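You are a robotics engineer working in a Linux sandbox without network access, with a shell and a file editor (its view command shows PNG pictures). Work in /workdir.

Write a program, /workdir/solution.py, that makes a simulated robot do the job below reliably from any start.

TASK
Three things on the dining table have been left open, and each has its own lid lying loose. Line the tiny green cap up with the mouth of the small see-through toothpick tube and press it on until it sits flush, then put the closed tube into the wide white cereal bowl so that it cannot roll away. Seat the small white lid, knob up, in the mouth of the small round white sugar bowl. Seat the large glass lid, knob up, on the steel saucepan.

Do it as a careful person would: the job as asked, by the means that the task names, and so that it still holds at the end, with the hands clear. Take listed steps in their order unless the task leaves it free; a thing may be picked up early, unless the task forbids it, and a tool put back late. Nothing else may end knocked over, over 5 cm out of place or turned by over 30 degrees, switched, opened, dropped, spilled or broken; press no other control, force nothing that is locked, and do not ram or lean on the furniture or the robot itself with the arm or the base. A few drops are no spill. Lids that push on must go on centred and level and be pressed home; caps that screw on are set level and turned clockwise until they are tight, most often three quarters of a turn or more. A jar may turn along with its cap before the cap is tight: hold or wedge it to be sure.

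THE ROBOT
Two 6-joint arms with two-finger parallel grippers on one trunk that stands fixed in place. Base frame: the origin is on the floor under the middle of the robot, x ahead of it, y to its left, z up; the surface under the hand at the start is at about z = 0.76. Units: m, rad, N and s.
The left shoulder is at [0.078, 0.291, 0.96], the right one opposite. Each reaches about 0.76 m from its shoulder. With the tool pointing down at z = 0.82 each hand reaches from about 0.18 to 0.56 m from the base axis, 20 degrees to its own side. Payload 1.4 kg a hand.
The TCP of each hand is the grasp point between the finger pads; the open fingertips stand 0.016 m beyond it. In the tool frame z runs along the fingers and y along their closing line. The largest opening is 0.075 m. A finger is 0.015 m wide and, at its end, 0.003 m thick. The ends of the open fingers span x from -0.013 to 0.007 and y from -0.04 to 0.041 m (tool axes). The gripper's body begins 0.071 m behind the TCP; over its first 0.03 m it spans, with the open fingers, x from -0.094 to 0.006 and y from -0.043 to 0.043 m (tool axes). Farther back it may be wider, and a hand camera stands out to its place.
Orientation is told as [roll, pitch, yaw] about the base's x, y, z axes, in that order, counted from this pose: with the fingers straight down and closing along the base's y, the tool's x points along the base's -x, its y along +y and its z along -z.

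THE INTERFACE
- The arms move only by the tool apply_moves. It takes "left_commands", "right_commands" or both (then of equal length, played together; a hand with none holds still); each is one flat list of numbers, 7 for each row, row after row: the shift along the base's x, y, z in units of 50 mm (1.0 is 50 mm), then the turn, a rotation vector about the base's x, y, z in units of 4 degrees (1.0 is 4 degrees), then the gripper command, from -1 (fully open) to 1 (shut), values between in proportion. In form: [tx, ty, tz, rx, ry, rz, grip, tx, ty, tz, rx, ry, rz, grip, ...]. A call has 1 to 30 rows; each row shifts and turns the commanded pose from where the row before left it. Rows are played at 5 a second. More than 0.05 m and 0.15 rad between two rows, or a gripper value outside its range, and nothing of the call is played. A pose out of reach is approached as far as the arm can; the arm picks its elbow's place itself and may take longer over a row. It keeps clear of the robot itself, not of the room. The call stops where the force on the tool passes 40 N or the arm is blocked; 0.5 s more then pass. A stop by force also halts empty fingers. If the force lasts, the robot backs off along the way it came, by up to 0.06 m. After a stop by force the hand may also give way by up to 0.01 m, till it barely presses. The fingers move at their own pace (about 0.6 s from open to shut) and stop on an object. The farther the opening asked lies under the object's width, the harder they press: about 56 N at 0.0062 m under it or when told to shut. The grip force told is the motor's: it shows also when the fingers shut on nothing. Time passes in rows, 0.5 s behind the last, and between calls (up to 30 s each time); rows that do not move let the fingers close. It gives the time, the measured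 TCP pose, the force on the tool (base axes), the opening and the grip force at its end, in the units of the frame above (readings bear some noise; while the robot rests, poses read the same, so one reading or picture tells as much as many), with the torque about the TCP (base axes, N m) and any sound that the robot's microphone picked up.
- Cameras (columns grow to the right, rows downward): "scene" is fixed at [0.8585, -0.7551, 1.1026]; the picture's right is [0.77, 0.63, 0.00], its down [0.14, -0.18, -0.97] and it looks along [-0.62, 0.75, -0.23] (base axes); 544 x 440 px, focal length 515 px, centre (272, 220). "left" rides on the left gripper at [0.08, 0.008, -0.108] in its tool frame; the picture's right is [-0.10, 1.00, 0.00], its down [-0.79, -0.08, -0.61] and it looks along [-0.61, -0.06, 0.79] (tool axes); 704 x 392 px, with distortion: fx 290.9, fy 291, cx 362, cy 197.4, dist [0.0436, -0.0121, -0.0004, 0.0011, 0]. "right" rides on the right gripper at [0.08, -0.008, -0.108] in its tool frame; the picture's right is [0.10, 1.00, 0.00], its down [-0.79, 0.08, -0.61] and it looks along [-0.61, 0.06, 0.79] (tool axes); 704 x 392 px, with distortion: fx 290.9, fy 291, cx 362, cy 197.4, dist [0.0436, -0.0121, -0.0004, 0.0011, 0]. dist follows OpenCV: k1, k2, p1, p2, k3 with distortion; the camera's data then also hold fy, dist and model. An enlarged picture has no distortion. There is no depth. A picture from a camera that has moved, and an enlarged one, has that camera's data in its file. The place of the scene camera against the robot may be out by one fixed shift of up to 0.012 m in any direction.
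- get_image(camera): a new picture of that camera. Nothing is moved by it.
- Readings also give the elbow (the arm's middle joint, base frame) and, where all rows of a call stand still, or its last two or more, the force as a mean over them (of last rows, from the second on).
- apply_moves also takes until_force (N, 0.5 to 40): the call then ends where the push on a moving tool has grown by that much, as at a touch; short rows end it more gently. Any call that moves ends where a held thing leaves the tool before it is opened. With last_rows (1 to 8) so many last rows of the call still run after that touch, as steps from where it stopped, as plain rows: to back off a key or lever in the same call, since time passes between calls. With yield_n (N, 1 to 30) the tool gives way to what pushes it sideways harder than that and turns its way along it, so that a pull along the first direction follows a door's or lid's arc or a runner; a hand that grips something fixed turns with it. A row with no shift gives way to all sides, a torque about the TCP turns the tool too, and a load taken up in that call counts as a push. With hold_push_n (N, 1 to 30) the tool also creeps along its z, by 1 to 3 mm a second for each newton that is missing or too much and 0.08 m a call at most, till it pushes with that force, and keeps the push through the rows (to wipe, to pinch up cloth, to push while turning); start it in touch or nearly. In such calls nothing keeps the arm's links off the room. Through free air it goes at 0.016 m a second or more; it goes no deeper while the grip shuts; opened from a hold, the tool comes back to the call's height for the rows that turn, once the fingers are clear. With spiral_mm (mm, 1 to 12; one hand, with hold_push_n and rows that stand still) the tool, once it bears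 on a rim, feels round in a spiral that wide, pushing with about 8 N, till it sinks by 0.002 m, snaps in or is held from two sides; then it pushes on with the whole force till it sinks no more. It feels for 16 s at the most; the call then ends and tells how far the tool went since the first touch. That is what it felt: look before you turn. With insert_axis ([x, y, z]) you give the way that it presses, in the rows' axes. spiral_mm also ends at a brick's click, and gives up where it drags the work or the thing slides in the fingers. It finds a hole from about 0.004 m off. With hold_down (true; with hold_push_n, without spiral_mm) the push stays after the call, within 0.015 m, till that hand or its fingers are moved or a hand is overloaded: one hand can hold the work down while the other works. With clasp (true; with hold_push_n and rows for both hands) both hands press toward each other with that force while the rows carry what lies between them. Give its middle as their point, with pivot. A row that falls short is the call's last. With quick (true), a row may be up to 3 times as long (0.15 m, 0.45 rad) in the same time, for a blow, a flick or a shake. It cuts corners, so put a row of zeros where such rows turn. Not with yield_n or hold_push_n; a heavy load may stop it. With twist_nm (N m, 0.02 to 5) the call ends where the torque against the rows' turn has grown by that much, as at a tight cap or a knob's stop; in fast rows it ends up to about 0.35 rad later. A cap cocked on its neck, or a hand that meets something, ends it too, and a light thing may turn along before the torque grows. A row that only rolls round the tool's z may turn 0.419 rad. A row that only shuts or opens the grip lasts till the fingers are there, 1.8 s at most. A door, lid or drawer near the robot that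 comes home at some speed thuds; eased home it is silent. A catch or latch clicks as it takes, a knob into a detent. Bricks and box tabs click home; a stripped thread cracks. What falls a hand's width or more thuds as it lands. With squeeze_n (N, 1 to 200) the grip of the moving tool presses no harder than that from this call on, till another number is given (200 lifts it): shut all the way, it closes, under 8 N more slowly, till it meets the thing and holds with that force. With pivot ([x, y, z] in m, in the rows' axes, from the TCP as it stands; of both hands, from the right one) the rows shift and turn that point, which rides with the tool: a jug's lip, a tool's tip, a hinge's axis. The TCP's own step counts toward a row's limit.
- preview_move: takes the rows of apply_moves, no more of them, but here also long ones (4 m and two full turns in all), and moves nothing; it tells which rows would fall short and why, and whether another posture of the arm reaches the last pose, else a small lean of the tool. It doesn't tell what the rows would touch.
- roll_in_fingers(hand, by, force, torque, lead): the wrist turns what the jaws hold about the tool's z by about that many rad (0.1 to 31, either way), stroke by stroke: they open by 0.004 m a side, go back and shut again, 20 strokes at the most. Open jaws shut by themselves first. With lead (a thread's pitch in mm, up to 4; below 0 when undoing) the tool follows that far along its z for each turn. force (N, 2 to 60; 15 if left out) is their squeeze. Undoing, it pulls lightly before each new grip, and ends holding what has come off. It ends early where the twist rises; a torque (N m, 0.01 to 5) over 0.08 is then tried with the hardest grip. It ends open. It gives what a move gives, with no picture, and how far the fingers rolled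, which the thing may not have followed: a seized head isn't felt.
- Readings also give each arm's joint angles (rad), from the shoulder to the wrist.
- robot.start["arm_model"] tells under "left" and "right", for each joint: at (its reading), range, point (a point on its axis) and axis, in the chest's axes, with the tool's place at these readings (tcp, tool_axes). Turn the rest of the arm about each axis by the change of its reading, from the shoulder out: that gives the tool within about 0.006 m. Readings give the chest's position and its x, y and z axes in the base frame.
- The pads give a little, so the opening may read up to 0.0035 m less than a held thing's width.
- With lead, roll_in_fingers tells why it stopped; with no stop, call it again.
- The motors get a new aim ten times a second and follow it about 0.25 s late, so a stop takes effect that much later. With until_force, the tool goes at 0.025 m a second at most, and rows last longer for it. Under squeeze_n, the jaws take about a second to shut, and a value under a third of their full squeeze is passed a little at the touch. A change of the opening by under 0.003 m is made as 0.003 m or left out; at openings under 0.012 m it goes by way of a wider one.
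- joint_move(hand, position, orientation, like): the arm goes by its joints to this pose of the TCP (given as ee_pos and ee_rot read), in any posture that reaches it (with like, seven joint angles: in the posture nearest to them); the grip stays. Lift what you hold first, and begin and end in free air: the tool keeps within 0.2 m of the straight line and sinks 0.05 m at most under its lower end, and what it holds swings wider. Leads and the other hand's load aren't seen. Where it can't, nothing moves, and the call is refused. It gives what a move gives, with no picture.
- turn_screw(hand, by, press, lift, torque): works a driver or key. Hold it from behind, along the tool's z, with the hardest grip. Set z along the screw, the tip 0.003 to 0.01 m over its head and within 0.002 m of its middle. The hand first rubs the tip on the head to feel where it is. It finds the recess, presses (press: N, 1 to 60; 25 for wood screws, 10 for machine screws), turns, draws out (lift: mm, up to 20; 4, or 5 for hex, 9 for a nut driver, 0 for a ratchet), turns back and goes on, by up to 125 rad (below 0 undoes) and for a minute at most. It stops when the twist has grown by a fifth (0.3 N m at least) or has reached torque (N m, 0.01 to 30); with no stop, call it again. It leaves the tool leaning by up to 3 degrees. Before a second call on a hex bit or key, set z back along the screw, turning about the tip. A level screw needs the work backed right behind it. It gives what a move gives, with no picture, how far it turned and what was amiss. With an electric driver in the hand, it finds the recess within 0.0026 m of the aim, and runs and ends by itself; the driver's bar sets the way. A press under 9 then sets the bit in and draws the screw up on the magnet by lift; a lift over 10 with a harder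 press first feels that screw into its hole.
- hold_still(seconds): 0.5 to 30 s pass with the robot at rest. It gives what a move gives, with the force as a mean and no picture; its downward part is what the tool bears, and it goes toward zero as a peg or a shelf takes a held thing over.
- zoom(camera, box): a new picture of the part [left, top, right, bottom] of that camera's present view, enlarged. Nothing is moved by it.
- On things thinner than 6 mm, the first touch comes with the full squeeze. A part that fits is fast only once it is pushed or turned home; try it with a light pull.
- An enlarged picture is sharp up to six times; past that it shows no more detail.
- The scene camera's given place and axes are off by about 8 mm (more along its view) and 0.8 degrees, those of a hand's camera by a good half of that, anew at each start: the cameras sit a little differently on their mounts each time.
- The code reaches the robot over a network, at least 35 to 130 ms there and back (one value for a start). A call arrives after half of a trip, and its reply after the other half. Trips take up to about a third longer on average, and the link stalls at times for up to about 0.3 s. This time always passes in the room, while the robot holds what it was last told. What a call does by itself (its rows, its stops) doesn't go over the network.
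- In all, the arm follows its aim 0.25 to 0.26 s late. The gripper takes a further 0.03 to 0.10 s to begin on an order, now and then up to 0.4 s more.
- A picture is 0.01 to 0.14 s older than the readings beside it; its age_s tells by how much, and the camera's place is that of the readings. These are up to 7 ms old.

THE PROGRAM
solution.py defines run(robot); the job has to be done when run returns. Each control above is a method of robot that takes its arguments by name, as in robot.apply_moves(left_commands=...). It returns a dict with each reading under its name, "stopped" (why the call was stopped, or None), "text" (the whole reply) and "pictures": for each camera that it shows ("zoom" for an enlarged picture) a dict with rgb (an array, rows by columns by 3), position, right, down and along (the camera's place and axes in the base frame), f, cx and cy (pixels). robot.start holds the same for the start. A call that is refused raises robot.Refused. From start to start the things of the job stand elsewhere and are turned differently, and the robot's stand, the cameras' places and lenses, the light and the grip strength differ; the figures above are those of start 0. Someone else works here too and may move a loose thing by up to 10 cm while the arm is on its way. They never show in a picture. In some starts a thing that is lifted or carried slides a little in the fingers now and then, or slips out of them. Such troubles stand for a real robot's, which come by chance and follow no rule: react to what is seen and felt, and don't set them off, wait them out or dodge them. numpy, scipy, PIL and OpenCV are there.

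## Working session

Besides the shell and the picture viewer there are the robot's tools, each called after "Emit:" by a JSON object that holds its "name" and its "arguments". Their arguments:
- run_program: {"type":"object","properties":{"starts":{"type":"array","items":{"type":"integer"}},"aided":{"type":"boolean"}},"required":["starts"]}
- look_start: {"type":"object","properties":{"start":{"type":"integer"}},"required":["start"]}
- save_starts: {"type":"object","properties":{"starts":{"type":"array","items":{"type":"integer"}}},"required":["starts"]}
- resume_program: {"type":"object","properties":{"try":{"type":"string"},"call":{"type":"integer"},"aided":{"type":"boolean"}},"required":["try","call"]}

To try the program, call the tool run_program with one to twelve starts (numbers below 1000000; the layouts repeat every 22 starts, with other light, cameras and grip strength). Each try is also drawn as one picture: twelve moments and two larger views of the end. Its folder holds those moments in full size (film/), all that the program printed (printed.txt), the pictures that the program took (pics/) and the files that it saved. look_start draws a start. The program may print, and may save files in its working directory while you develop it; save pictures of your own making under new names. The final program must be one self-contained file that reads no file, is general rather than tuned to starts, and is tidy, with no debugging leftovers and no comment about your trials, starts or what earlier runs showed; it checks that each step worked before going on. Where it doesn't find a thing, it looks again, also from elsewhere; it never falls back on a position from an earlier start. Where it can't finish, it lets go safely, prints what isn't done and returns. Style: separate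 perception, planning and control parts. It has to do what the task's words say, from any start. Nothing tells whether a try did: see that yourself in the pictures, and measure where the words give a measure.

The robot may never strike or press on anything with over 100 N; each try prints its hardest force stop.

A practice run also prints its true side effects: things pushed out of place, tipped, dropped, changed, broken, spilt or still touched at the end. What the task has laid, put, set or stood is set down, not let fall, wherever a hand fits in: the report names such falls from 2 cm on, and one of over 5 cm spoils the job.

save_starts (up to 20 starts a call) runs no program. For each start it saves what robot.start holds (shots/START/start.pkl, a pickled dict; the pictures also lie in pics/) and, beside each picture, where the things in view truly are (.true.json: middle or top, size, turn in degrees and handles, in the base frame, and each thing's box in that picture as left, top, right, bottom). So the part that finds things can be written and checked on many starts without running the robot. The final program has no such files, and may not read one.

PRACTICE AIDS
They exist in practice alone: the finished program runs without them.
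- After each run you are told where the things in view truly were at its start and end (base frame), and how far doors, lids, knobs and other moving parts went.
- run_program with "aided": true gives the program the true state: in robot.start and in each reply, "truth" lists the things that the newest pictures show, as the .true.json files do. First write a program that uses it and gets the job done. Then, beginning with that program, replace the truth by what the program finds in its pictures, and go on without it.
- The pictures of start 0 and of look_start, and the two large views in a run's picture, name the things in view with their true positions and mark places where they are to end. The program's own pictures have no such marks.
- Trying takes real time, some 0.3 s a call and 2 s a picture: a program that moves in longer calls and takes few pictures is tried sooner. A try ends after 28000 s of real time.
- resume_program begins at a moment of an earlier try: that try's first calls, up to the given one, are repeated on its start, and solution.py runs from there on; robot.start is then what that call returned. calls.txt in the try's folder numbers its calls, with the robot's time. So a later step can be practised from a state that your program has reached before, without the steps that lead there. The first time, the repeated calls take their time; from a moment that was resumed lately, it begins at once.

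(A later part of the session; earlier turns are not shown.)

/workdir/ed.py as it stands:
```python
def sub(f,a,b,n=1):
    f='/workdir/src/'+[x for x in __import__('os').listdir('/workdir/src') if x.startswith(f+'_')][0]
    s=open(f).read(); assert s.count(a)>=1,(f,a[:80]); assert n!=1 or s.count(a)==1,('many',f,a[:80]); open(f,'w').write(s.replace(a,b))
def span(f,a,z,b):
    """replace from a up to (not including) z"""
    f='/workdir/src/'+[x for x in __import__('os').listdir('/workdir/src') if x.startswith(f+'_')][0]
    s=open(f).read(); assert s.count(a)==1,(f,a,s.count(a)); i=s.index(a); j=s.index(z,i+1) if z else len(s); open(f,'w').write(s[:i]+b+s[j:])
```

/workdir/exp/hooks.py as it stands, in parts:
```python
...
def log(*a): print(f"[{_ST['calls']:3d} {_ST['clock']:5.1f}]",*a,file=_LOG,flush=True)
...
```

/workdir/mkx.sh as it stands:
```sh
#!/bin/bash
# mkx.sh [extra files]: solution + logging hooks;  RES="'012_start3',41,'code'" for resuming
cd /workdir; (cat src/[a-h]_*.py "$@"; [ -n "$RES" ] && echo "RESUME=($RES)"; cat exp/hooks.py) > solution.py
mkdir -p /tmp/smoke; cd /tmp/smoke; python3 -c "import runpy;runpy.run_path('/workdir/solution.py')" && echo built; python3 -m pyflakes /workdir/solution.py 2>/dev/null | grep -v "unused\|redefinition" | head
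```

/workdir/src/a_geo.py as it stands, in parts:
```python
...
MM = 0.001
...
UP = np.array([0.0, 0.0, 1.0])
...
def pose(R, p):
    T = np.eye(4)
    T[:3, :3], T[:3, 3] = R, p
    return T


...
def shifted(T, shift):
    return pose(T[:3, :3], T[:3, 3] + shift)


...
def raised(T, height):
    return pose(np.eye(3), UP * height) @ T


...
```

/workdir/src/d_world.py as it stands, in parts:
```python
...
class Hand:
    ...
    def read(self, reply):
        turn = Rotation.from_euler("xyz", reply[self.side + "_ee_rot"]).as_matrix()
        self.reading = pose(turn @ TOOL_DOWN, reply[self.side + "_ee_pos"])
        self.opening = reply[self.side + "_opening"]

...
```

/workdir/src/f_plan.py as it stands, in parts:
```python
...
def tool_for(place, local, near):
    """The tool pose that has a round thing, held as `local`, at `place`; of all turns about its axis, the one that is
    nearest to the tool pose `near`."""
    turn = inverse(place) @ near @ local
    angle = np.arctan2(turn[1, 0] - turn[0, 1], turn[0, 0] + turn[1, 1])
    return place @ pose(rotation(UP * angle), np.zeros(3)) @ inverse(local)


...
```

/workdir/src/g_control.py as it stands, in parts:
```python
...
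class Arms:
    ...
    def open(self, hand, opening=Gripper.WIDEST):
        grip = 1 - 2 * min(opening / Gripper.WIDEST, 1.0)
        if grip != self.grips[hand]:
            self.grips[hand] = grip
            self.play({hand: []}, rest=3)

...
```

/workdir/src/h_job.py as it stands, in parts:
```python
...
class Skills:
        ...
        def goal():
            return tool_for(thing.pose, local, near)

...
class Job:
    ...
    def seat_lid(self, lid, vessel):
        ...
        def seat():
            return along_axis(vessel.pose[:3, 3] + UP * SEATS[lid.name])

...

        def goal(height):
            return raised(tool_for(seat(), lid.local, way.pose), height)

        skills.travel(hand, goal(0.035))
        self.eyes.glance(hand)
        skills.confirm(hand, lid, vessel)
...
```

```bash
cd /workdir && cat src/d_world.py src/e_eyes.py
```

```text
# ---------------------------------------------------------------------------------------------------------------------
# Perception: one Kalman filter for where the hands, their cameras and the things truly are
# ---------------------------------------------------------------------------------------------------------------------

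def variances(shift, turn):
    return np.diag(np.r_[np.broadcast_to(shift, 3), np.broadcast_to(turn, 3)] ** 2)


def surprise(expected, found, covariance):
    """By how many standard errors a found pose lies off the expected one; a turn about the own axis doesn't count."""
    error = pose_twist(inverse(expected) @ found)[:5]
    return np.sqrt(error @ np.linalg.solve(covariance[:5, :5], error))


class Hand:
    """A hand's readings and what is known of their errors: joint offsets, passing play, and the camera's mount."""

    def __init__(self, side, start, index):
        self.side, self.sign = side, 1 if side == "left" else -1
        self.kinematics = Kinematics(start["arm_model"][side], np.array(start["chest position"]))
        self.offsets, self.play = np.zeros(6), np.zeros(6)
        self.offset_index, self.play_index, self.mount_index = (slice(index + k, index + k + 6) for k in (0, 6, 12))
        self.read(start)
        self.given_mount = inverse(self.reading) @ camera_pose(start["pictures"][side])
        self.mount = self.given_mount.copy()

    def read(self, reply):
        turn = Rotation.from_euler("xyz", reply[self.side + "_ee_rot"]).as_matrix()
        self.reading = pose(turn @ TOOL_DOWN, reply[self.side + "_ee_pos"])
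        self.opening = reply[self.side + "_opening"]

    def true_pose(self, reading):
        q = self.kinematics.joints(reading)[0]
        bent = self.kinematics.chain(q + self.offsets)[0] @ inverse(self.kinematics.chain(q)[0])
        return advanced(bent @ reading, self.play)

    def reading_for(self, goal):
        reading = goal
        for _ in range(3):
            reading = advanced(reading, difference(goal, self.true_pose(reading)))
        return reading

    @property
    def pose(self):
        return self.true_pose(self.reading)

    @property
    def camera(self):
        return self.pose @ self.mount

    def margin(self, poses):
        """Joint margins (rad) at true tool poses, one or a stack, with the offsets allowed for."""
        return self.kinematics.margin(poses, self.offsets)


class Thing:
    """A thing of the job. Its pose is kept in the base frame, or in the tool frame while a hand holds it. A thing that
    is no longer `sure` keeps its last pose, as an obstacle, until it is found again; one that has `strayed` was missed
    at its place and hasn't been looked for since."""

    def __init__(self, name, index):
        self.name, self.kind, self.index = name, KINDS[name], slice(index, index + 6)
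        self.shape, self.small = self.kind.shape, self.kind.colour is not None
        self.holder = self.local = self.last_seen = None
        self.sure = self.strayed = False

    @property
    def known(self):
        return self.local is not None

    @property
    def pose(self):
        return self.holder.pose @ self.local if self.holder else self.local

    @property
    def middle(self):
        return apply(self.pose, self.shape.middle)

    @property
    def axis(self):
        return self.pose[:3, 2]


class World:
    PLAY = variances(1.5 * MM, 0.25 * DEG)

    def __init__(self, start):
        self.hands = {side: Hand(side, start, 18 * k) for k, side in enumerate(("left", "right"))}
        self.things = {name: Thing(name, 36 + 6 * k) for k, name in enumerate(KINDS)}
        self.P = np.eye(36 + 6 * len(self.things))
        for hand in self.hands.values():
            self._reset(hand.offset_index, np.diag(np.array([0.7, 1.4, 1.4, 2.8, 0.9, 2.2]) * DEG) ** 2)
            self._reset(hand.play_index, self.PLAY)
            self._reset(hand.mount_index, variances(3.5 * MM, 0.4 * DEG))

    def other(self, hand):
        return next(other for other in self.hands.values() if other is not hand)

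    def held_by(self, hand):
        return [thing for thing in self.things.values() if thing.holder is hand]

    def _reset(self, index, covariance):
        self.P[index, :] = self.P[:, index] = 0
        self.P[index, index] = covariance

    def note_readings(self, reply):
        """Takes new readings; the farther a hand has moved, the less is known of its play."""
        for hand in self.hands.values():
            before = hand.reading
            hand.read(reply)
            step = difference(hand.reading, before)
            way = np.linalg.norm(step[:3]) + 0.15 * np.linalg.norm(step[3:])
            if way > 0.6 * MM:
                kept = 0.93 * np.exp(-way / 0.15)
                hand.play *= kept
                self.P[hand.play_index, :] *= kept
                self.P[:, hand.play_index] *= kept
                self.P[hand.play_index, hand.play_index] += (1 - kept ** 2) * self.PLAY
                self.P[hand.offset_index, hand.offset_index] += np.eye(6) * (0.12 * DEG) ** 2 * way

    def spread(self, thing, T, shift, turn, axes=np.eye(3)):
        """The covariance, in the thing's own frame, of errors about its middle that are given along `axes`."""
        A = adjoint(inverse(T) @ pose(axes, apply(T, thing.shape.middle)))
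        return A @ variances(shift, turn) @ A.T

    def place(self, thing, T, shift, turn, holder=None):
        """Puts a thing at the base pose T, with these standard errors along the base's axes (the tool's, if held)."""
        thing.holder, thing.local, thing.sure = holder, inverse(holder.pose) @ T if holder else T, True
        self._reset(thing.index, self.spread(thing, T, shift, turn, holder.pose[:3, :3] if holder else np.eye(3)))

    @staticmethod
    def aloft(thing, T):
        """Whether a thing at the pose T would rest on something other than the table."""
        return bool(apply(T, thing.shape.middle)[2] - thing.shape.resting_height(T[:3, :3]) > TABLE + 3 * MM)

    def rest(self, thing, T, shift):
        """Puts a thing on the table, where its height and lean are known, or less surely on a vessel's floor."""
        height, lean = (2.5 * MM, 6 * DEG) if self.aloft(thing, T) else (0.4 * MM, 0.2 * DEG)
        self.place(thing, T, [shift, shift, height], [lean, lean, 10 * DEG])

    def vessel_under(self, point):
        vessels = [self.things[name] for name in VESSELS if self.things[name].known]
        return next((one for one in vessels if level_distance(point, one.middle) < 0.7 * one.shape.radius), None)

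    def covered(self, vessel):
        """Whether a lid lies on the vessel."""
        lids = [self.things[name] for name in SEATS]
        return any(lid.known and not lid.holder and self.vessel_under(lid.middle) is vessel for lid in lids)

    def floor_under(self, point):
        """The level on which a small thing would lie under a point."""
        return TABLE + VESSEL_FLOOR * bool(self.vessel_under(point))

    def forget(self, thing):
        thing.holder, thing.local, thing.sure = None, None, False

    def lose(self, thing):
        """Forgets a thing that has fallen or may have been mistaken, but for the place under it. A lid is taken to have
        caught on the vessel under it."""
        under = thing.middle * [1, 1, 0]
        self.forget(thing)
        vessel, thing.last_seen = self.vessel_under(under), under + UP * (self.floor_under(under) + 0.011)
        if vessel and not thing.small:
            on_rim = along_axis(under + UP * (TABLE + vessel.shape.height - 4 * MM))
            self.place(thing, on_rim, np.array([8, 8, 3]) * MM, 7 * DEG)
            thing.sure, thing.last_seen = False, thing.middle

    def loosen(self, thing, amount=1.0):
        """Allows for a slide between the fingers, or for a nudge where the thing lies."""
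        if thing.holder:
            shift, turn, axes = [4, 0.2, 4], [1.5, 8, 1.5], thing.holder.pose[:3, :3]
        elif self.aloft(thing, thing.pose):
            shift, turn, axes = [6, 6, 2], [3.5, 3.5, 8], np.eye(3)
        else:
            shift, turn, axes = [6, 6, 0], [0, 0, 8], np.eye(3)
        slack = self.spread(thing, thing.pose, np.array(shift) * MM, np.array(turn) * DEG, axes)
        self.P[thing.index, thing.index] += amount ** 2 * slack

    def jolt(self, hand):
        """Allows for the arm's bending under a change of load, which its readings don't show."""
        self.P[hand.play_index, hand.play_index] += variances(2.5 * MM, 0.6 * DEG)

    def _hand_jacobian(self, hand):
        J = np.zeros((6, len(self.P)))
        J[:, hand.offset_index] = hand.kinematics.chain(hand.kinematics.joints(hand.reading)[0] + hand.offsets)[1]
        J[:, hand.play_index] = adjoint(pose(np.eye(3), hand.pose[:3, 3]))
        return J

    def tilt_error(self, hand):
        """The standard error (rad) of how the hand leans."""
        J = self._hand_jacobian(hand)[3:5]
        return np.sqrt(np.trace(J @ self.P @ J.T))

    def _jacobian(self, hand, thing):
        """How the state moves the thing, in its own frame, against the hand's camera."""
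        J = -self._hand_jacobian(hand)
        J[:, hand.mount_index] = -adjoint(hand.camera)
        if thing.holder:
            J += self._hand_jacobian(thing.holder)
        J = adjoint(inverse(thing.pose)) @ J
        J[:, thing.index] = np.eye(6)
        return J

    def uncertainty(self, hand, thing):
        """Covariance of the thing's pose as the hand's camera sees it."""
        J = self._jacobian(hand, thing)
        return J @ self.P @ J.T + variances(0.3 * MM, 0.2 * DEG)

    def _correct(self, change):
        for hand in self.hands.values():
            hand.offsets += change[hand.offset_index]
            hand.play += change[hand.play_index]
            hand.mount = hand.mount @ twist_pose(change[hand.mount_index])
        for thing in self.things.values():
            if thing.known:
                thing.local = thing.local @ twist_pose(change[thing.index])

    def observe(self, hand, thing, view, fit):
        """Takes in a contour fit, allowing for the errors of the thing's model."""
        seen = inverse(view.pose) @ fit.pose
        distance = view.depth(apply(fit.pose, thing.shape.middle))
        floor = self.spread(thing, fit.pose, [0.15 * MM, 0.15 * MM, 0.012 * distance], 0.4 * DEG, view.pose[:3, :3])
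        temper = np.linalg.inv(np.eye(6) + fit.information @ floor)
        information, pull = temper @ fit.information, temper @ fit.pull
        total = np.zeros(len(self.P))
        for _ in range(3):
            J = self._jacobian(hand, thing)
            target = inverse(thing.pose) @ hand.camera @ seen
            error = np.r_[target[:3, 3], rotvec(turn_onto(UP, target[:3, 2]))]
            gain = self.P @ J.T @ np.linalg.inv(np.eye(6) + information @ J @ self.P @ J.T)
            change = gain @ (information @ (error + J @ total) + pull) - total
            self._correct(change)
            total += change
        self.P -= gain @ information @ J @ self.P
        self.P = (self.P + self.P.T) / 2
        thing.sure, thing.strayed, thing.last_seen = True, False, thing.middle

    def observe_tips(self, hand, view, pixels):
        """Takes in where the ends of the open fingers show, which ties the camera to the tool."""
        tips, pixels = Gripper.tips(hand.opening), np.ravel(pixels)

        def projected(twist):
            local = apply(inverse(hand.mount @ twist_pose(twist)), tips)
            return (local[:, :2] / local[:, 2:] * view.f + view.centre).ravel()

        total = np.zeros(len(self.P))
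        for _ in range(3):
            J, expected = np.zeros((4, len(self.P))), projected(np.zeros(6))
            J[:, hand.mount_index] = np.array([projected(1e-5 * e) - expected for e in np.eye(6)]).T / 1e-5
            weight = np.linalg.inv(J @ self.P @ J.T + 0.6 ** 2 * np.eye(4))
            error = pixels - expected + J @ total
            if not total.any() and error @ weight @ error > 25:
                return False
            change = self.P @ J.T @ weight @ error - total
            self._correct(change)
            total += change
        self.P -= self.P @ J.T @ weight @ J @ self.P
        return True


# ---------------------------------------------------------------------------------------------------------------------
# Perception: looking for the things and keeping track of them
# ---------------------------------------------------------------------------------------------------------------------

Proposal = namedtuple("Proposal", "thing resting fit")


def quality_of(fit):
    return fit.quality if fit else 0.0


def merit_of(proposal):
    """A proposal's quality, marked down where little of the thing shows, and up for glass, whose lines are faint."""
    if not proposal:
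        return 0.0
    glass = isinstance(proposal.thing.shape, GlassShape)
    return proposal.fit.quality - 0.25 * max(0.8 - proposal.fit.coverage, 0) + 0.06 * glass


def best_fit(fits):
    return max(fits, key=quality_of, default=None)


def in_work_area(point):
    return 0.15 < point[0] < 0.88 and abs(point[1]) < 0.62


class Eyes:
    """Takes pictures with the hands' cameras and brings the world up to date from them."""

    POOR, FAIR, GOOD = 0.36, 0.48, 0.68

    def __init__(self, robot, world):
        self.robot, self.world = robot, world
        self.wide = {hand: View(robot.start["pictures"][side]) for side, hand in world.hands.items()}
        self.tip_views = dict.fromkeys(self.wide, 0)

    def take(self, hand, points=None, border=0.0):
        """A picture from the hand's camera: whole, or enlarged so as to show `points` and a border (m) round them."""
        wide = self.wide[hand]
        wide.pose, size = hand.camera, np.array(wide.valid.shape[::-1])
        if points is not None:
            pixels, pad = wide.project(points), border * wide.f[0] / max(np.mean(wide.depth(points)), 0.05)
            low, high = np.clip([pixels.min(axis=0) - pad, pixels.max(axis=0) + pad], 0, size)
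            half = size / 2 * max(np.max((high - low) / size), 1 / 6)
            if half[0] < 0.42 * size[0]:
                middle = np.clip((low + high) / 2, half, size - half)
                box = [int(value) for value in np.r_[middle - half, middle + half]]
                return self._open(hand, self.robot.zoom(camera=hand.side, box=box)["pictures"]["zoom"])
        view = self._open(hand, self.robot.get_image(camera=hand.side)["pictures"][hand.side])
        self.calibrate(hand, view)
        return view

    def _open(self, hand, picture):
        hand.reading = camera_pose(picture) @ inverse(hand.given_mount)
        return View(picture)

    def calibrate(self, hand, view):
        """Ties the camera to the tool by the ends of the open fingers, in the first few pictures that show them."""
        if self.tip_views[hand] >= 3 or hand.opening < Gripper.WIDEST - MM:
            return
        view.pose = hand.camera
        guesses = view.project(apply(hand.pose, Gripper.tips(hand.opening)))
        found = [finger_tip(view.lab[..., 0], guess) for guess in guesses]
        if all(tip is not None for tip in found) and self.world.observe_tips(hand, view, found):
            self.tip_views[hand] += 1

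    def _aim(self, hand, view, thing):
        """Gives the view its camera's best known pose, and all that may hide the thing."""
        view.pose = hand.camera
        hulls = {other: [apply(other.pose, hull) for hull in Gripper.hulls(other.opening)] for other in self.wide}
        own = hulls.pop(hand)[:-2]
        view.hulls = [PLATE] + [hull for parts in hulls.values() for hull in parts]
        view.solids = [(other.shape, other.pose) for other in self.world.things.values()
                       if other.sure and other is not thing]
        if thing.holder is hand and thing.small:
            view.hulls += own
            view.mask([], 0)
        else:
            view.mask(own, view.f[0] * (0.008 if self.tip_views[hand] else 0.03))

    def _fit(self, view, thing, start, covariance, spread):
        """A fit of the thing's contour that agrees with what is believed of its pose, or None."""
        fit = fit_contour(view, thing.shape, start, thing.pose, covariance, spread)
        if quality_of(fit) > self.POOR and surprise(thing.pose, fit.pose, covariance) < 4.5:
            return fit

    def _match(self, hand, view, thing):
        """The best fit within the present uncertainty of the thing's pose."""
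        shape, R, depth = thing.shape, thing.pose[:3, :3], view.depth(thing.middle)
        covariance = self.world.uncertainty(hand, thing)
        J = (view.pose[:3, :2].T @ R) @ np.hstack([np.eye(3), np.cross(np.eye(3), shape.middle).T])
        scatter = np.sqrt(np.linalg.eigvalsh(J @ covariance @ J.T)[-1]) * view.f[0] / depth
        starts = [(thing.pose, min(scatter, 4.0))]
        if scatter > 2.5:
            centre, reach = view.project(thing.middle), 3 * scatter + 4
            sizes, directions = np.linalg.eigh(covariance[3:5, 3:5])
            leans = [np.outer((-2, -1, 0, 1, 2) if size > 3 * DEG else 0, np.r_[size * direction, 0])
                     for size, direction in zip(np.sqrt(sizes), directions.T)]
            orientations = [R @ rotation(sum(pair)) for pair in itertools.product(*leans)]

            def place(pixels):
                rays = view.rays(pixels)
                return view.eye + rays * depth / (rays @ view.pose[:3, 2])[..., None]

            region = np.r_[centre - reach, centre + reach]
            starts += search_contour(view, shape, orientations, region, place, (0.95, 1, 1.05), 3)
        fit = best_fit([self._fit(view, thing, start, covariance, 1.5 * spread) for start, spread in starts])
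        if scatter > 2.5 and quality_of(fit) < self.GOOD and not thing.small:
            nearby = neighbours(view, shape, fit.pose if fit else thing.pose)[4:]
            fit = best_fit([fit] + [self._fit(view, thing, start, covariance, 4) for start in nearby])
        return fit if quality_of(fit) > self.FAIR else None

    def _shown(self, view, thing):
        """The share of the thing's contour that the view should show."""
        if view.depth(thing.middle) < 0.05:
            return 0.0
        points = view.contour(thing.shape, thing.pose)[0]
        return 1 - view.hidden(points).mean() if len(points) else 0.0

    def in_sight(self, hand, thing):
        """Whether enough of a thing should show to the hand's camera."""
        self._aim(hand, self.wide[hand], thing)
        return self._shown(self.wide[hand], thing) > 0.35

    def track(self, hand, view, thing):
        """Finds the thing about where it is believed to be, if need be after allowing for a slide or a nudge.
        Returns whether it was there."""
        self._aim(hand, view, thing)
        if self._shown(view, thing) < 0.2:
            return False
        fit = self._match(hand, view, thing)
        if quality_of(fit) < self.GOOD:
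            before = self.world.P.copy()
            self.world.loosen(thing)
            self.world.jolt(hand)
            wider = self._match(hand, view, thing)
            if quality_of(wider) > max(quality_of(fit), self.FAIR) + 0.06 and (thing.holder or wider.coverage > 0.33):
                fit = wider
            else:
                self.world.P = before
        if fit:
            self.world.observe(hand, thing, view, fit)
        return bool(fit)

    def _toned_right(self, view, thing, T):
        """Whether the darker parts of the thing at T would be about as light against the table as those of its kind."""
        def lightness(points):
            points = points[~view.hidden(points)]
            return view.sample(view.lab[..., 0], view.project(points)) if len(points) else np.zeros(0)

        r, z, low, high = thing.kind.tone
        around = np.array([level_direction(heading * DEG) for heading in range(0, 360, 10)])
        disc = np.vstack([around * r * share + UP * z for share in np.sqrt(np.linspace(0.02, 1, 12))]) * MM
        own, table = lightness(apply(T, disc)), lightness(apply(T, around * 1.5 * thing.shape.radius))
        return len(own) > 30 and len(table) > 3 and low <= np.percentile(own, 10) / np.percentile(table, 75) <= high

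    def propose(self, hand, view, thing, region=None, floor=TABLE):
        """The best match for a thing lying on a level, in the whole picture or a pixel region of it, or None."""
        shape, found = thing.shape, []
        before = thing.holder, thing.local, thing.sure, self.world.P.copy()
        self._aim(hand, view, thing)
        region = np.r_[0, 0, view.valid.shape[::-1]] if region is None else region
        scales = (0.92, 1, 1.08) if self.world.tilt_error(hand) > 1.5 * DEG else (1,)

        def consider(start, spread, rest):
            middle = view.on_level(view.project(apply(start, shape.middle)), floor + shape.resting_height(rest))
            resting = pose(rest, middle - rest @ shape.middle)
            self.world.rest(thing, resting, 0.03)
            fit = self._fit(view, thing, start, self.world.uncertainty(hand, thing), spread)
            likely = fit and fit.coverage > 0.4 and in_work_area(middle)
            if likely and (thing.small or self._toned_right(view, thing, fit.pose)):
                found.append(Proposal(thing, resting, fit))

        for height, rests in itertools.groupby(thing.kind.rests, lambda R: round(shape.resting_height(R), 4)):
            rests = list(rests)
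            place = functools.partial(view.on_level, z=floor + height)
            for start, blur in search_contour(view, shape, rests, region, place, scales, 6 if rests[1:] else 4):
                consider(start, 1.5 * blur, start[:3, :3])
        best = None
        while found and merit_of(max(found, key=merit_of)) > merit_of(best) + 0.02:
            best = max(found, key=merit_of)
            for start in neighbours(view, shape, best.fit.pose)[:4 if thing.small or best.fit.quality > 0.75 else None]:
                consider(start, 3, best.resting[:3, :3])
        thing.holder, thing.local, thing.sure, self.world.P = before
        return max(found, key=merit_of, default=None)

    def _accept(self, hand, view, proposal):
        self.world.rest(proposal.thing, proposal.resting, 0.03)
        self.world.observe(hand, proposal.thing, view, proposal.fit)

    def _place_taken(self, proposal):
        place, radius = proposal.resting[:3, 3], proposal.thing.shape.radius
        return any(level_distance(other.middle, place) < 0.75 * (other.shape.radius + radius)
                   for other in self.world.things.values() if other.sure and not other.small and not other.holder)

    def review(self, hand, view):
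        """Checks all the larger things that a whole picture should show, and seeks those that are missing."""
        large = [thing for thing in self.world.things.values() if not thing.small and not thing.holder]
        for thing in large:
            missed = thing.known and not self.track(hand, view, thing) and self._shown(view, thing) > 0.55
            if missed and thing.sure and not self.world.covered(thing):
                thing.sure, thing.strayed = False, np.linalg.norm(thing.middle - hand.pose[:3, 3]) < 0.35
        proposals = [self.propose(hand, view, thing) for thing in large if not thing.sure]
        for proposal in sorted(filter(None, proposals), key=merit_of, reverse=True):
            if merit_of(proposal) > self.FAIR + 0.08 and not self._place_taken(proposal):
                self._accept(hand, view, proposal)

    def _region(self, view, point, reach):
        centre, reach = view.project(point), reach * view.f[0] / view.depth(point)
        return np.r_[centre - reach, centre + reach]

    def likely_spots(self, hand, view, thing):
        """Where a whole picture may show a small thing: the spots of its colour that lie in free view."""
        self._aim(hand, view, thing)
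        spots = []
        for pixel in colour_spots(view, thing.kind.colour):
            floor = self.world.floor_under(view.on_level(pixel, TABLE + VESSEL_FLOOR + 0.011))
            spots.append(view.on_level(pixel, floor + 0.011))
        return [spot for spot in spots if in_work_area(spot) and not view.hidden(spot[None] + 0.008 * UP)[0]]

    def seek(self, hand, view, thing):
        """Seeks a small thing in enlarged pictures of the likeliest spots."""
        found = []
        for spot in self.likely_spots(hand, view, thing)[:5]:
            close = self.take(hand, spot[None], 1.7 * thing.shape.size)
            close.pose = hand.camera
            region = self._region(close, spot, 0.8 * thing.shape.size)
            found.append((close, self.propose(hand, close, thing, region, self.world.floor_under(spot))))
            if merit_of(found[-1][1]) > self.GOOD - 0.06:
                break
        close, proposal = max(found, key=lambda entry: merit_of(entry[1]), default=(None, None))
        if merit_of(proposal) > self.FAIR + 0.06:
            self._accept(hand, close, proposal)

    def glance(self, hand, *wanted):
        """Takes a whole picture, reviews it, and seeks the wanted small things that are missing."""
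        view = self.take(hand)
        self.review(hand, view)
        for thing in wanted:
            if thing.small and not thing.sure:
                self.seek(hand, view, thing)

    def inspect(self, hand, *things):
        """Takes a close picture of the things. Returns, for each, whether it was there."""
        view = self.take(hand, np.vstack([apply(thing.pose, thing.shape.surface()) for thing in things]), 0.01)
        return [self.track(hand, view, thing) for thing in things]

    def cap_gap(self, hand, closed):
        """How far (m) the cap stands off from flush on the closed tube, by a close picture; None if in doubt."""
        view = self.take(hand, apply(closed.pose, closed.shape.surface()), 0.01)
        self._aim(hand, view, closed)
        cap, tube, expected = KINDS["cap"].shape, KINDS["tube"].shape, ahead(closed.pose, CAP_HOME)
        top = fit_contour(view, cap, expected, expected, variances(MM, 2 * DEG), 8)
        if quality_of(top) > self.FAIR:
            view.solids.append((cap, top.pose))
            home, covariance = ahead(top.pose, -CAP_HOME), variances(np.array([1.5, 1.5, 3]) * MM, 2.5 * DEG)
            body = best_fit([fit_contour(view, tube, ahead(home, -gap * MM), home, covariance, 8) for gap in range(5)])
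            if quality_of(body) > self.FAIR:
                return (inverse(body.pose) @ top.pose)[2, 3] - CAP_HOME
```

```bash
cd /workdir && cat > t42.py <<'EOF'
# relative perception error (lid - vessel) at the last look before seating, along / across the tool's lean
import glob,re,sys,numpy as np
lid,ves={'sugar':('sugar lid','sugar bowl'),'glass':('glass lid','saucepan')}[sys.argv[1]]
rows=[]
for f in sorted(sum((glob.glob(f'/workdir/runs/{r}_*/log.txt') for r in sys.argv[2:]),[])):
    L=open(f).read().split('\n'); cur=None
    for i,l in enumerate(L):
        if '>> seat_lid' in l: cur=l.split('seat_lid')[1].split()[0]
        if '== lower' in l and cur==sys.argv[1]:
            e={}
            for j in range(i-1,max(i-40,0),-1):
                for n in (lid,ves):
                    m=re.search(r'track \w '+n+r' OK.*err \[(.*?)\]',L[j])
                    if m and n not in e: e[n]=np.array(m.group(1).split(),float)
            z=np.array(re.search(r'z\[(.*?)\]',l).group(1).split(),float)
            if len(e)<2: continue
            d=e[lid]-e[ves]; u=z[:2]/np.linalg.norm(z[:2])
            s=next((x for x in L[i:] if '== seated '+cur in x),'')
            rows.append([d[:2]@u,d[1]*u[0]-d[0]*u[1],d[2]])
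            print(f.split('/')[-2],np.round(rows[-1],1),np.round(z,2),re.sub(' +',' ',s.split('lid')[-1]))
print(np.mean(rows,0),np.std(rows,0))
EOF
python3 t42.py sugar 016 017 018 019 020 021 022 | tail -60; python3 t42.py glass 016 017 018 019 020 021 022 | tail -1
```

```text
016_start3 [ 0.8 -0.5 -2.4] [ 0.75  0.09 -0.66] 
016_start5 [ 0.4  0.6 -1.8] [ 0.66 -0.09 -0.74] 
018_start10 [ 0.9 -0.  -0.5] [ 0.53  0.22 -0.82]  True [ 1.9 0.4 -1.2] 0.3
018_start11 [-1.   1.1 -0.5] [ 0.57  0.07 -0.82]  True [ 2.5 0.1 -1. ] 2.0
018_start12 [ 1.6 -2.5 -0.7] [ 0.58 -0.   -0.81]  True [ 1.4 -0.1 -1.1] 0.4
018_start13 [ 0.1  0.5 -1.6] [ 0.42 -0.   -0.91]  True [ 0.8 -0.5 -1.5] 1.1
018_start14 [ 0.   0.1 -0.9] [ 0.41  0.06 -0.91]  True [ 1.3 0.6 -0.2] 1.7
018_start4 [ 0.9  0.2 -0.4] [ 0.58  0.   -0.81]  True [ 2.2 0.4 -0.8] 1.6
018_start6 [ 0.2  0.5 -2. ] [ 0.41  0.06 -0.91]  True [ 1.1 -0.4 -0.4] 2.2
018_start7 [ 0.2 -0.4 -1. ] [ 0.66  0.09 -0.75]  True [ 2.8 0.3 -1.4] 0.2
018_start8 [-0.2  0.  -0.9] [ 0.66 -0.   -0.75]  True [ 0.6 -0.3 -1.3] 1.6
018_start9 [ 0.4  0.9 -1.9] [ 0.58 -0.07 -0.81]  True [ 2.3 0.2 -1.9] 1.4
019_start1 [ 0.8  2.  -1.5] [ 0.75  0.09 -0.66]  True [ 1.6 0.4 -1.3] 0.1
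019_start15 [-0.3 -0.9 -1.1] [ 0.57  0.07 -0.82]  True [ 2.2 -0.3 -1.1] 2.1
019_start16 [ 0.9 -0.2 -1.7] [ 0.61  0.25 -0.75]  True [ 1.7 1.9 -2.3] 0.3
019_start17 [-0.5  0.2 -0.1] [ 0.42  0.   -0.91]  True [ 1.6 -0.6 -2.8] 0.8
019_start18 [ 1.2 -0.1 -0.2] [ 0.72  0.2  -0.66]  True [ 0. -0.2 0.4] 0.4
019_start2 [ 0.6  0.  -2.2] [ 0.57  0.07 -0.82]  True [ 2.8 -0. -1.1] 2.0
019_start20 [-0.4  1.7 -0.7] [ 0.63  0.17 -0.76]  True [-0.2 0.2 -1.1] 1.1
019_start21 [ 1.3 -1.7 -1.1] [ 0.63  0.26 -0.73]  True [ 0.4 0.1 -1.1] 0.5
020_start13 [ 0.6 -1.2 -1.3] [ 0.42 -0.   -0.91]  True [ 0.3 -0.3 -0.9] 1.5
020_start19 [ 0.3  0.1 -0.7] [ 0.41  0.11 -0.91]  True [ 1.9 -0.8 -1.3] 1.8
020_start22 [ 0.9 -1.1 -2.5] [ 0.58 -0.   -0.82]  True [ 2.5 -0.4 -1.4] 1.7
020_start23 [-0.1  1.6 -0.2] [ 0.73  0.1  -0.67]  True [ 1.6 0.7 -1.5] 0.3
020_start24 [ 1.6  1.9 -3. ] [ 0.56  0.07 -0.83]  True [ 2.9 0.1 -2.7] 0.7
020_start25 [-0.4 -0.3 -0.7] [ 0.75  0.09 -0.66]  False [3. 0.7 4.7] 5.4
020_start25 [ 1.6 -0.3  0. ] [ 0.76  0.31 -0.57]  True [ 2.6 0.5 -0.3] 0.8
020_start26 [ 1.4  0.4 -2. ] [ 0.57  0.08 -0.82]  True [ 0.1 -1.4 -0.4] 1.4
020_start27 [ 1.3  1.2 -1.2] [ 0.66 -0.09 -0.75]  True [ 3.1 -0.3 -1.8] 1.1
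020_start29 [ 0.6 -0.9 -0.7] [ 0.65  0.09 -0.75]  False [8.1 0.1 5. ] 11.6
020_start29 [ 1.3  0.3 -0.7] [ 0.67 -0.1  -0.74]  False [8.1 5.7 4. ] 14.9
020_start29 [ 1.1  0.6 -2. ] [ 0.68 -0.1  -0.72]  True [ 1.8 0.1 -1.9] 0.7
021_start13 [ 0.5  1.6 -2.5] [ 0.42 -0.   -0.91]  True [ 1.7 0.7 -1.6] 0.5
021_start27 [ 1.  -0.6 -1.5] [ 0.67 -0.08 -0.74]  True [ 0.2 -0.2 -1.4] 1.4
021_start28 [ 1.5  0.3 -1.6] [ 0.45  0.26 -0.85]  True [ 2.4 1.2 -2.1] 0.8
021_start29 [ 0.6 -0.8 -1.6] [ 0.56  0.07 -0.82]  True [ 2.7 0.6 -0.7] 0.6
021_start31 [ 0.7 -0.2 -2.1] [ 0.58 -0.   -0.82]  True [ 2. -0.3 -1.1] 1.6
021_start32 [ 0.2 -0.1 -2.7] [ 0.53  0.23 -0.82]  True [ 1.8 0.9 -1.6] 0.4
021_start35 [-0.3  0.2 -1.8] [ 0.42 -0.   -0.91]  True [ 2. -0.2 -0.9] 0.5
022_start29 [-0.2 -0.5 -1.8] [ 0.67  0.09 -0.74]  True [ 1.8 0.6 -0.4] 0.8
022_start33 [ 0.9 -0.2 -1.2] [ 0.57  0.07 -0.82]  True [ 1.3 -0.6 -0.9] 0.8
022_start34 [ 0.9 -2.2 -1.5] [ 0.66  0.08 -0.74]  True [ 3.3 0.7 -1.4] 1.3
022_start37 [ 0.4  0.1 -1. ] [ 0.56  0.07 -0.82]  True [ 2.8 -0.2 -1.2] 0.7
022_start38 [ 0.9  0.6 -1.9] [ 0.62  0.26 -0.74]  True [ 2.9 1.8 -1.9] 0.6
022_start39 [-0.1  0.3 -1.6] [ 0.42  0.01 -0.91]  True [ 0.6 0. -0.7] 0.5
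[ 0.56062712  0.04576677 -1.35555556] [0.63304429 0.96077041 0.73380456]
[0.05059917 0.04857887 0.79782609] [2.00112953 1.04897237 0.78060432]
```

```bash
cd /workdir && cat > /tmp/e2.py <<'EOF'
exec(open('/workdir/ed.py').read())
sub('h','''        def goal(height):
            return raised(tool_for(seat(), lid.local, way.pose), height)
''','''        def goal(height):
            """The tool pose over the seat; a little short of it, as a hand that bears down slides the way it leans."""
            short = way.pose[:3, 2] * [1, 1, 0] * 2.5 * MM
            return shifted(tool_for(seat(), lid.local, way.pose), UP * height - short)
''')
EOF
python3 /tmp/e2.py; grep -n '.\{121,\}' src/[a-h]_*.py; ./mkx.sh; cat src/f_plan.py
```

```text
built
# ---------------------------------------------------------------------------------------------------------------------
# Planning
# ---------------------------------------------------------------------------------------------------------------------

CLUTTER_TOP = TABLE + 0.115
TURNS = np.array([pose(rotation([0, 0, angle]), np.zeros(3)) for angle in np.arange(0, 360, 7.5) * DEG])

# How a thing is taken: the leans that suit its use (degrees, the best first), the gripped point along its axis, how far
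# beyond the TCP that point lies at the least, how far the hand may be off, the width there, and the squeeze (N).
Grip = namedtuple("Grip", "leans station depth leeway width squeeze")
GRIPS = {
    "tube": Grip((120, 110, 130, 100, 138), 11 * MM, 8 * MM, 3.5 * MM, 20 * MM, 35),
    "cap": Grip((20, 30, 40, 50, 60, 75, 90), 11.5 * MM, 8 * MM, 3.5 * MM, 22 * MM, 35),
    "closed tube": Grip((20, 35, 50, 65, 90, -90, 115, -115, -65), 46 * MM, 8 * MM, 4.5 * MM, 22 * MM, 35),
    "sugar lid": Grip((15, 25, 35, 42, 49, 56, 63), 31.5 * MM, 8.5 * MM, 4 * MM, 19 * MM, 30),
    "glass lid": Grip((15, 25, 35, 42, 49, 56, 63), 53 * MM, 2 * MM, 6 * MM, 40 * MM, 55),
}
SPREAD = 22 * MM
CAP_TILT = 27 * DEG

Grasp = namedtuple("Grasp", "hand local pose merit")


def hold(R, point, depth):
    """A thing's pose in the tool frame: turned by R, with a point of it between the pads, `depth` beyond the TCP."""
    return pose(R, np.array([-1.5 * MM, 0, depth]) - R @ point)


def useful_holds(thing):
    """The holds that suit a thing's use. Its axis runs across the closing line, and leans from pointing at the wrist,
    away from the camera."""
    grip = GRIPS[thing.name]
    return [hold(rotation([0, np.pi + lean * DEG, 0]), UP * grip.station, grip.depth) for lean in grip.leans]


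def all_holds(thing):
    """Every way to hold a small thing, round its waist or by its two ends."""
    turns = [[0, lean, 0] for lean in range(0, 360, 10)] + [[90, 0, 0], [-90, 0, 0]]
    return [hold(rotation(np.array(turn) * DEG), thing.shape.middle, GRIPS[thing.name].depth) for turn in turns]


def width_of(thing, local):
    """How wide a thing is between the fingers when held as `local`."""
    return thing.shape.height if abs(local[1, 2]) > 0.7 else GRIPS[thing.name].width


def tool_for(place, local, near):
    """The tool pose that has a round thing, held as `local`, at `place`; of all turns about its axis, the one that is
    nearest to the tool pose `near`."""
    turn = inverse(place) @ near @ local
    angle = np.arctan2(turn[1, 0] - turn[0, 1], turn[0, 0] + turn[1, 1])
    return place @ pose(rotation(UP * angle), np.zeros(3)) @ inverse(local)


def clearance(points, things):
    """The least gap, up to 0.04 m, between each set of points and the things or the robot's plate."""
    gaps = [thing.shape.gap(apply(inverse(thing.pose), points)) for thing in things]
    return np.minimum(np.min(gaps + [(points - PLATE.max(axis=0)).max(axis=-1)], axis=(0, -1)), 0.04)


def first_fitting(merits, fits, batch=40, most=4000):
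    """The index of the greatest finite merit among those that pass the costly test `fits`, or None."""
    order = np.argsort(-merits)[:min(most, np.isfinite(merits).sum())]
    for first in range(0, len(order), batch):
        passed = order[first:first + batch][fits(order[first:first + batch])]
        if len(passed):
            return passed[0]


class Planner:
    """Chooses grasps, places and ways from what the world knows. A method returns None where there is no choice."""

    def __init__(self, world):
        self.world, self.mishaps = world, []

    def note_mishap(self):
        self.mishaps += [hand.pose for hand in self.world.hands.values()]

    def wariness(self, poses):
        """How many attempts have gone wrong near each of these tool poses, so that the next one can differ."""
        mishaps = np.reshape(self.mishaps, (-1, 4, 4))
        near = np.linalg.norm(poses[..., None, :3, 3] - mishaps[:, :3, 3], axis=-1) < 0.1
        alike = np.einsum("...ij,kij->...k", poses[..., :3, :3], mishaps[:, :3, :3]) > 1 + 2 * np.cos(20 * DEG)
        return (near & alike).sum(axis=-1)

    def standing(self, *but):
        return [thing for thing in self.world.things.values() if thing.known and not thing.holder and thing not in but]

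    def load(self, hand):
        """Points on the hand and on what it holds, in the tool frame."""
        held = [apply(thing.local, thing.shape.surface()) for thing in self.world.held_by(hand)]
        return np.vstack([Gripper.surface(hand.opening)] + held)

    def room(self, poses, opening, *but):
        """How freely an empty hand fits at these tool poses (m): the fingers' ends may come nearer than the rest."""
        points = Gripper.surface(opening)
        ends, rest = (carried(poses, points[part]) for part in (points[:, 2] > -0.012, points[:, 2] <= -0.012))
        things = self.standing(*but)
        return np.min([ends[..., 2].min(axis=-1) - TABLE + 6 * MM, clearance(ends, things) + 3 * MM,
                       rest[..., 2].min(axis=-1) - TABLE, clearance(rest, things)], axis=0)

    def free_floor(self, point, *but):
        """How far (m) the table under a point is free of things."""
        return min([level_distance(point, thing.middle) - thing.shape.radius for thing in self.standing(*but)] + [1.0])

    def room_round(self, poses, thing, local):
        """How freely a hand that is open round a thing fits at these tool poses and on its way back (m)."""
        opening = width_of(thing, local) + SPREAD
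        return np.min([self.room(T, opening, thing) for T in (poses, ahead(poses, -0.035))], axis=0)

    def ease(self, hand, poses, thing, local):
        """How easily a hand can be at these tool poses, open round the thing and with it in view, and draw back from
        there; -inf where it can't."""
        margin = np.min([hand.margin(T) for T in (poses, ahead(poses, -0.06), raised(poses, 0.04))], axis=0)
        slope, ease = np.abs(poses[:, 2, 1]), np.full(len(poses), -np.inf)
        kept = (margin > 0) & (slope < 0.3)
        if kept.any():
            poses, margin, slope = poses[kept], margin[kept], slope[kept]
            sight = carried(poses, np.linspace(hand.mount[:3, 3], UP * 0.03, 24))
            room, past_plate = self.room_round(poses, thing, local), clearance(sight, [])
            past_things = clearance(sight[:, :-4], self.standing(thing))
            merit = np.minimum(margin, 0.4) + 0.1 * margin - slope + 15 * np.minimum(room, 0.02)
            merit += 8 * (past_plate - 0.04) + 20 * np.minimum(past_things - 0.015, 0) - 0.15 * self.wariness(poses)
            ease[kept] = np.where((room > 7.5 * MM) & (past_plate > 0.015), merit, -np.inf)
        return ease

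    def still_good(self, grasp, thing, place):
        """Whether a grasp holds good now that the thing is, or is to be, at `place`."""
        now = tool_for(place, grasp.local, grasp.pose)
        step = difference(now, grasp.pose)
        return bool(np.linalg.norm(step[:3]) < 0.025 and np.linalg.norm(step[3:]) < 20 * DEG
                    and grasp.hand.margin(now) > -0.03 and self.room_round(now[None], thing, grasp.local)[0] > 6 * MM)

    def easiest(self, hand, thing, place, local):
        """The easiest way to have the thing, held as `local`, at `place`."""
        poses = place @ TURNS @ inverse(local)
        ease = self.ease(hand, poses, thing, local)
        return Grasp(hand, local, poses[ease.argmax()], ease.max())

    def grasp(self, thing, hands, target=None, holds=None, place=None):
        """The best grasp of a thing (lying at `place`) by one of the hands that lets it be set down at `target`."""
        found = []
        for hand, (rank, local) in itertools.product(hands, enumerate(holds or useful_holds(thing))):
            for farther in np.array([0, 1.5, 3]) * MM:
                grasp = self.easiest(hand, thing, thing.pose if place is None else place, raised(local, farther))
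                merit = grasp.merit
                if target is not None and np.isfinite(merit):
                    merit = min(merit, self.easiest(hand, thing, target, grasp.local).merit)
                if np.isfinite(merit):
                    found.append(grasp._replace(merit=merit - (0 if holds else 0.03 * rank) - 40 * farther))
                    break
        return max(found, key=lambda grasp: grasp.merit, default=None)

    def pair_hands(self, tube, cap):
        """Which hand is to take the tube; the other takes the cap."""
        def merit(thing, hand):
            grasp = self.grasp(thing, [hand])
            return grasp.merit if grasp else -9

        if tube.holder or cap.holder:
            return tube.holder or self.world.other(cap.holder)
        return max(self.world.hands.values(), key=lambda hand: merit(tube, hand) + merit(cap, self.world.other(hand))
                   + hand.sign * (tube.middle[1] - cap.middle[1]))

    def _pairing(self, holding, home, tilted):
        """How well two hands work together, for each turn of the cap's hand about the tube: they are to stay apart,
        and their cameras are to watch from different sides."""
        surface, against = Gripper.surface(0.022), inverse(holding) @ np.array([home, tilted])
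        apart = Gripper.gap(carried(against, surface[surface[:, 2] < -0.02]), 0.022).min(axis=(0, 2))
        return 0.25 * np.sqrt(1 - np.minimum(against[0, :, 1, 1] ** 2, 1)) + 20 * np.minimum(apart - 0.03, 0)

    def meeting(self, tube, cap):
        """The two tool poses that have the cap, tilted, some way before the tube's mouth, low over a free part of the
        table, such that the joints have room until the cap is home."""
        axes = [level_direction(cap.holder.sign * heading * DEG) * np.cos(rise * DEG) + UP * np.sin(rise * DEG)
                for heading in (50, 70, 90, 110, 130) for rise in (10, 20, 32, 45)]
        mouths = np.array(list(itertools.product(np.arange(0.40, 0.57, 0.04), np.arange(-0.12, 0.13, 0.04),
                                                 TABLE + np.array([0.06, 0.08, 0.1, 0.13, 0.16]))))
        places = np.array([ahead(along_axis(mouth, axis), -tube.shape.height) for mouth in mouths for axis in axes])

        # Tool poses in the tube's frame, for each turn about its axis.
        turns, tilt = TURNS[::2], turned(np.eye(4), rotation([0, -CAP_TILT, 0]), cap.local[:3, 3])
        holding, home = turns @ inverse(tube.local), ahead(turns, CAP_HOME) @ inverse(cap.local)
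        tilted, before = (ahead(turns, tube.shape.height + gap) @ inverse(cap.local) @ tilt for gap in (0, 0.045))
        body = np.vstack(Gripper.hulls(0.022)[-len(Gripper.BLOCKS):])

        def score(hand, tools):
            poses = places[:, None] @ tools
            lowest = (poses[..., 2, :3] @ body.T).min(axis=-1) + poses[..., 2, 3]
            return np.minimum(hand.margin(poses), 0.55) - 9 * (lowest < TABLE + 0.02)

        # Merits by place, turn of the tube's hand and turn of the cap's hand.
        first = score(tube.holder, holding)[:, :, None]
        second = np.minimum(score(cap.holder, home), score(cap.holder, tilted))[:, None]
        between = (np.arange(len(turns)) - np.arange(len(turns))[:, None]) % len(turns)
        pairing = self._pairing(holding[0], home, tilted)[between]
        wary = self.wariness(places[:, None] @ holding)[:, :, None] + self.wariness(places[:, None] @ tilted)[:, None]
        least = np.minimum(first, second)
        total = np.where(least > 0.1, least + 0.2 * (first + second) + pairing - 0.1 * wary, -np.inf)

        i, j = np.divmod(total.reshape(len(places), -1).argmax(axis=1), len(turns))
        poses = places[:, None] @ np.stack([holding[i], before[j], tilted[j], home[j]], axis=1)
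        floor = np.array([min(self.free_floor(mouth), 0.07) for mouth in mouths])
        way = np.linalg.norm(mouths - (tube.middle + cap.middle) / 2, axis=1)
        merits = total.max(axis=(1, 2)) + np.repeat(6 * floor - 2.5 * mouths[:, 2] - 0.7 * way, len(axes))
        best = first_fitting(merits, lambda k: self.room(poses[k], 0.04).min(axis=1) > 0.02)
        return None if best is None else poses[best, :2]

    def bedding(self, hand, local, tube, bowl):
        """The tool pose that has the tube, held as `local`, lowest in the bowl."""
        heading = heading_of(bowl.middle[:2] - hand.kinematics.base)
        axes = np.array([tool_axes(heading + turn * DEG, tilt * DEG, spin * DEG) for turn in range(-30, 31, 15)
                         for tilt in range(0, 86, 5) for spin in range(-90, 91, 15)])
        axes = axes[np.abs(axes[:, 2, 1]) < 0.45]
        spots = np.array(list(itertools.product(np.arange(-0.008, 0.045, 0.008), np.arange(0.021, 0.066, 0.003))))
        back, height = np.repeat(spots, len(axes), axis=0).T
        poses = np.tile(np.eye(4), (len(back), 1, 1))
        poses[:, :3, :3] = np.tile(axes, (len(spots), 1, 1))
        poses[:, :3, 3] = (bowl.pose[:3, 3] - back[:, None] * level_direction(heading) + height[:, None] * UP
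                           - poses[:, :3, :3] @ apply(local, tube.shape.middle))
        margin = np.minimum(hand.margin(poses), hand.margin(raised(poses, 0.07)))
        merits = 0.02 * np.minimum(margin, 0.3) - height - 0.05 * np.abs(back) - 0.008 * np.abs(poses[:, 2, 1])
        merits -= 0.005 * self.wariness(poses)
        merits[margin < 0] = -np.inf
        surface = apply(local, tube.shape.surface())

        def fits(k):
            placed = carried(poses[k], surface)
            passed = (clearance(placed, [bowl]) > 1.5 * MM) & (placed[..., 2].min(axis=1) > TABLE + VESSEL_FLOOR)
            for lift in (0, 0.02, 0.05):
                if passed.any():
                    passed[passed] = self.room(raised(poses[k][passed], lift), 0.036) > 7 * MM
            return passed

        best = first_fitting(merits, fits, 200, 60000)
        return None if best is None else poses[best]

    def free_spots(self, thing, hands):
        """Free points of the table within the hands' reach, the handiest for a thing first."""
        radius, centre = thing.shape.radius, np.array([0.46, 0, TABLE])
        grid = itertools.product(np.arange(0.37 + radius, 0.6, 0.03), np.arange(-0.3, 0.31, 0.03), [TABLE])
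        spots = [spot for spot in map(np.array, grid) if self.free_floor(spot, thing) > radius + 0.035
                 and any(hand.sign * spot[1] > -0.07 for hand in hands)]
        pull = 1.5 if thing.small else 0.0
        return sorted(spots, key=lambda spot: np.linalg.norm(spot - thing.middle) + pull * level_distance(spot, centre))

    def beds(self, thing, hands):
        """Spot by spot, the poses at which a thing can be let go, each with the pose that it then comes to rest in:
        a small thing tips onto its side from a slant."""
        def lying(R, spot):
            return pose(R, spot + UP * thing.shape.resting_height(R) - R @ thing.shape.middle)

        for slants, spot in itertools.product(([0], [-18 * DEG, 18 * DEG]), self.free_spots(thing, hands)[:12:3]):
            yield [(raised(lying(rotation(np.cross(R[:, 2], UP) * slant) @ R, spot), 1.5 * MM), lying(R, spot))
                   for R in thing.kind.rests for slant in slants if not slant or abs(R[2, 2]) < 0.5]

    def better_bed(self, thing, hands):
        """Where one of the hands could lay a thing anew that can't be gripped for its use as it lies."""
        holds = [local for local in all_holds(thing) if self.grasp(thing, hands, holds=[local])]
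        for release, rest in itertools.chain(*self.beds(thing, hands)) if holds else ():
            if self.grasp(thing, hands, release, holds) and self.grasp(thing, self.world.hands.values(), place=rest):
                return release

    def resting_place(self, thing):
        """A tool pose that has a held thing on a free part of the table, lying so that it is easy to take again."""
        choices = []
        for beds in self.beds(thing, [thing.holder]):
            for release, rest in beds:
                way = self.easiest(thing.holder, thing, release, thing.local)
                if np.isfinite(way.merit):
                    again = self.grasp(thing, self.world.hands.values(), place=rest)
                    choices.append((way.merit + (again.merit if again else -9), way.pose))
            if choices and max(merit for merit, _ in choices) > 0:
                break
        return max(choices, key=lambda choice: choice[0])[1] if choices else None

    def viewpoint(self, hand, point, distance, size):
        """A near tool pose whose camera has a thing of this size at the point in free view."""
        heading = heading_of(point[:2] - hand.kinematics.base)
        axes = np.array([tool_axes(heading + turn * DEG, tilt * DEG, spin * DEG) for turn in range(-90, 91, 15)
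                         for tilt in range(0, 61, 10) for spin in range(-60, 61, 30)])
        sight = axes @ unit([-0.45, 0, 1])
        poses = np.array([pose(R, point - distance * way - R @ hand.mount[:3, 3]) for R, way in zip(axes, sight)])
        steps = np.array([difference(T, hand.pose) for T in poses])
        merits = -np.linalg.norm(steps[:, :3], axis=1) - 0.1 * np.linalg.norm(steps[:, 3:], axis=1) - 0.15 * sight[:, 2]
        merits -= 0.1 * self.wariness(poses)
        merits[hand.margin(poses) < 0.03] = -np.inf

        def fits(k):
            lines = point - sight[k, None] * np.linspace(size, distance, 30)[:, None]
            return (self.room(poses[k], hand.opening) > 0.025) & (clearance(lines, self.standing()) > 0.012)

        best = first_fitting(merits, fits)
        return None if best is None else poses[best]

    def lookouts(self):
        """Hands and tool poses whose cameras cover the table's work area between them."""
        views = [(0.38, 0.20, 1.04, -15, 20), (0.29, 0.28, 1.0, 0, 0), (0.47, 0.11, 1.0, -35, 20),
                 (0.42, 0.33, 1.04, 5, 20), (0.30, 0.12, 1.0, -20, 3), (0.52, 0.26, 1.02, -10, 30)]
        return [(hand, pose(tool_axes(hand.sign * heading * DEG, tilt * DEG), [x, hand.sign * y, z]))
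                for x, y, z, heading, tilt in views for hand in self.world.hands.values()]

    def nearest_hand(self, thing):
        return min(self.world.hands.values(), key=lambda hand: level_distance(thing.middle, hand.kinematics.base))

    def parking(self, hand):
        return pose(tool_axes(0, 15 * DEG), [0.34, hand.sign * 0.33, 1.02])

    def out_of_way(self, hand, work):
        """Where a hand is to wait while the other goes to the tool pose `work`; None if it can stay."""
        def aside(T):
            return hand.sign * (T[..., 1, 3] - work[1, 3])

        if not self.world.held_by(hand):
            return self.parking(hand) if aside(hand.pose) < 0.26 else None
        if aside(hand.pose) > 0.15:
            return None
        outward, sideways = hand.pose[:2, 3] - hand.kinematics.base, hand.sign * np.arange(0.02, 0.4, 0.02)
        shifts = np.array(list(itertools.product((0, -0.05, -0.1), sideways, (0, 0.03, 0.06, 0.1))))
        swings = [heading_of(outward + shift[:2]) - heading_of(outward) for shift in shifts]
        poses = np.array([advanced(hand.pose, np.r_[shift, UP * swing]) for shift, swing in zip(shifts, swings)])
        merits = np.array([3 * min(self.free_floor(T[:3, 3]), 0.04) - 2 * max(0.38 - T[0, 3], 0) for T in poses])
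        merits -= np.linalg.norm(shifts, axis=1) + shifts[:, 2]
        merits[(aside(poses) < 0.16) | (hand.margin(poses) < 0.03)] = -np.inf
        best = first_fitting(merits, lambda k: clearance(carried(poses[k], self.load(hand)), self.standing()) > 0.025)
        return self.parking(hand) if best is None else poses[best]

    def route(self, hand, goal):
        """Tool poses that lead up, across and down to the goal. A load crosses no higher than it has to."""
        points, things = self.load(hand), self.standing()

        def lowest(T):
            return apply(T, points)[:, 2].min()

        all_known = all(thing.sure for thing in self.world.things.values() if not thing.small)
        low = all_known and self.world.held_by(hand)
        floor = np.clip(lowest(goal), TABLE + 0.028, CLUTTER_TOP) if low else CLUTTER_TOP
        for level in floor + np.arange(0, 0.13, 0.015):
            first, last = (raised(T, max(0.0, level - lowest(T))) for T in (hand.pose, goal))
            across = hand.kinematics.sweep(first, last)
            swept = carried(np.array([first] + across), points).reshape(-1, 3)
            if swept[:, 2].min() > floor - 0.008 and clearance(swept, things) > 0.018:
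                break
        return [first] + across + [goal]
```

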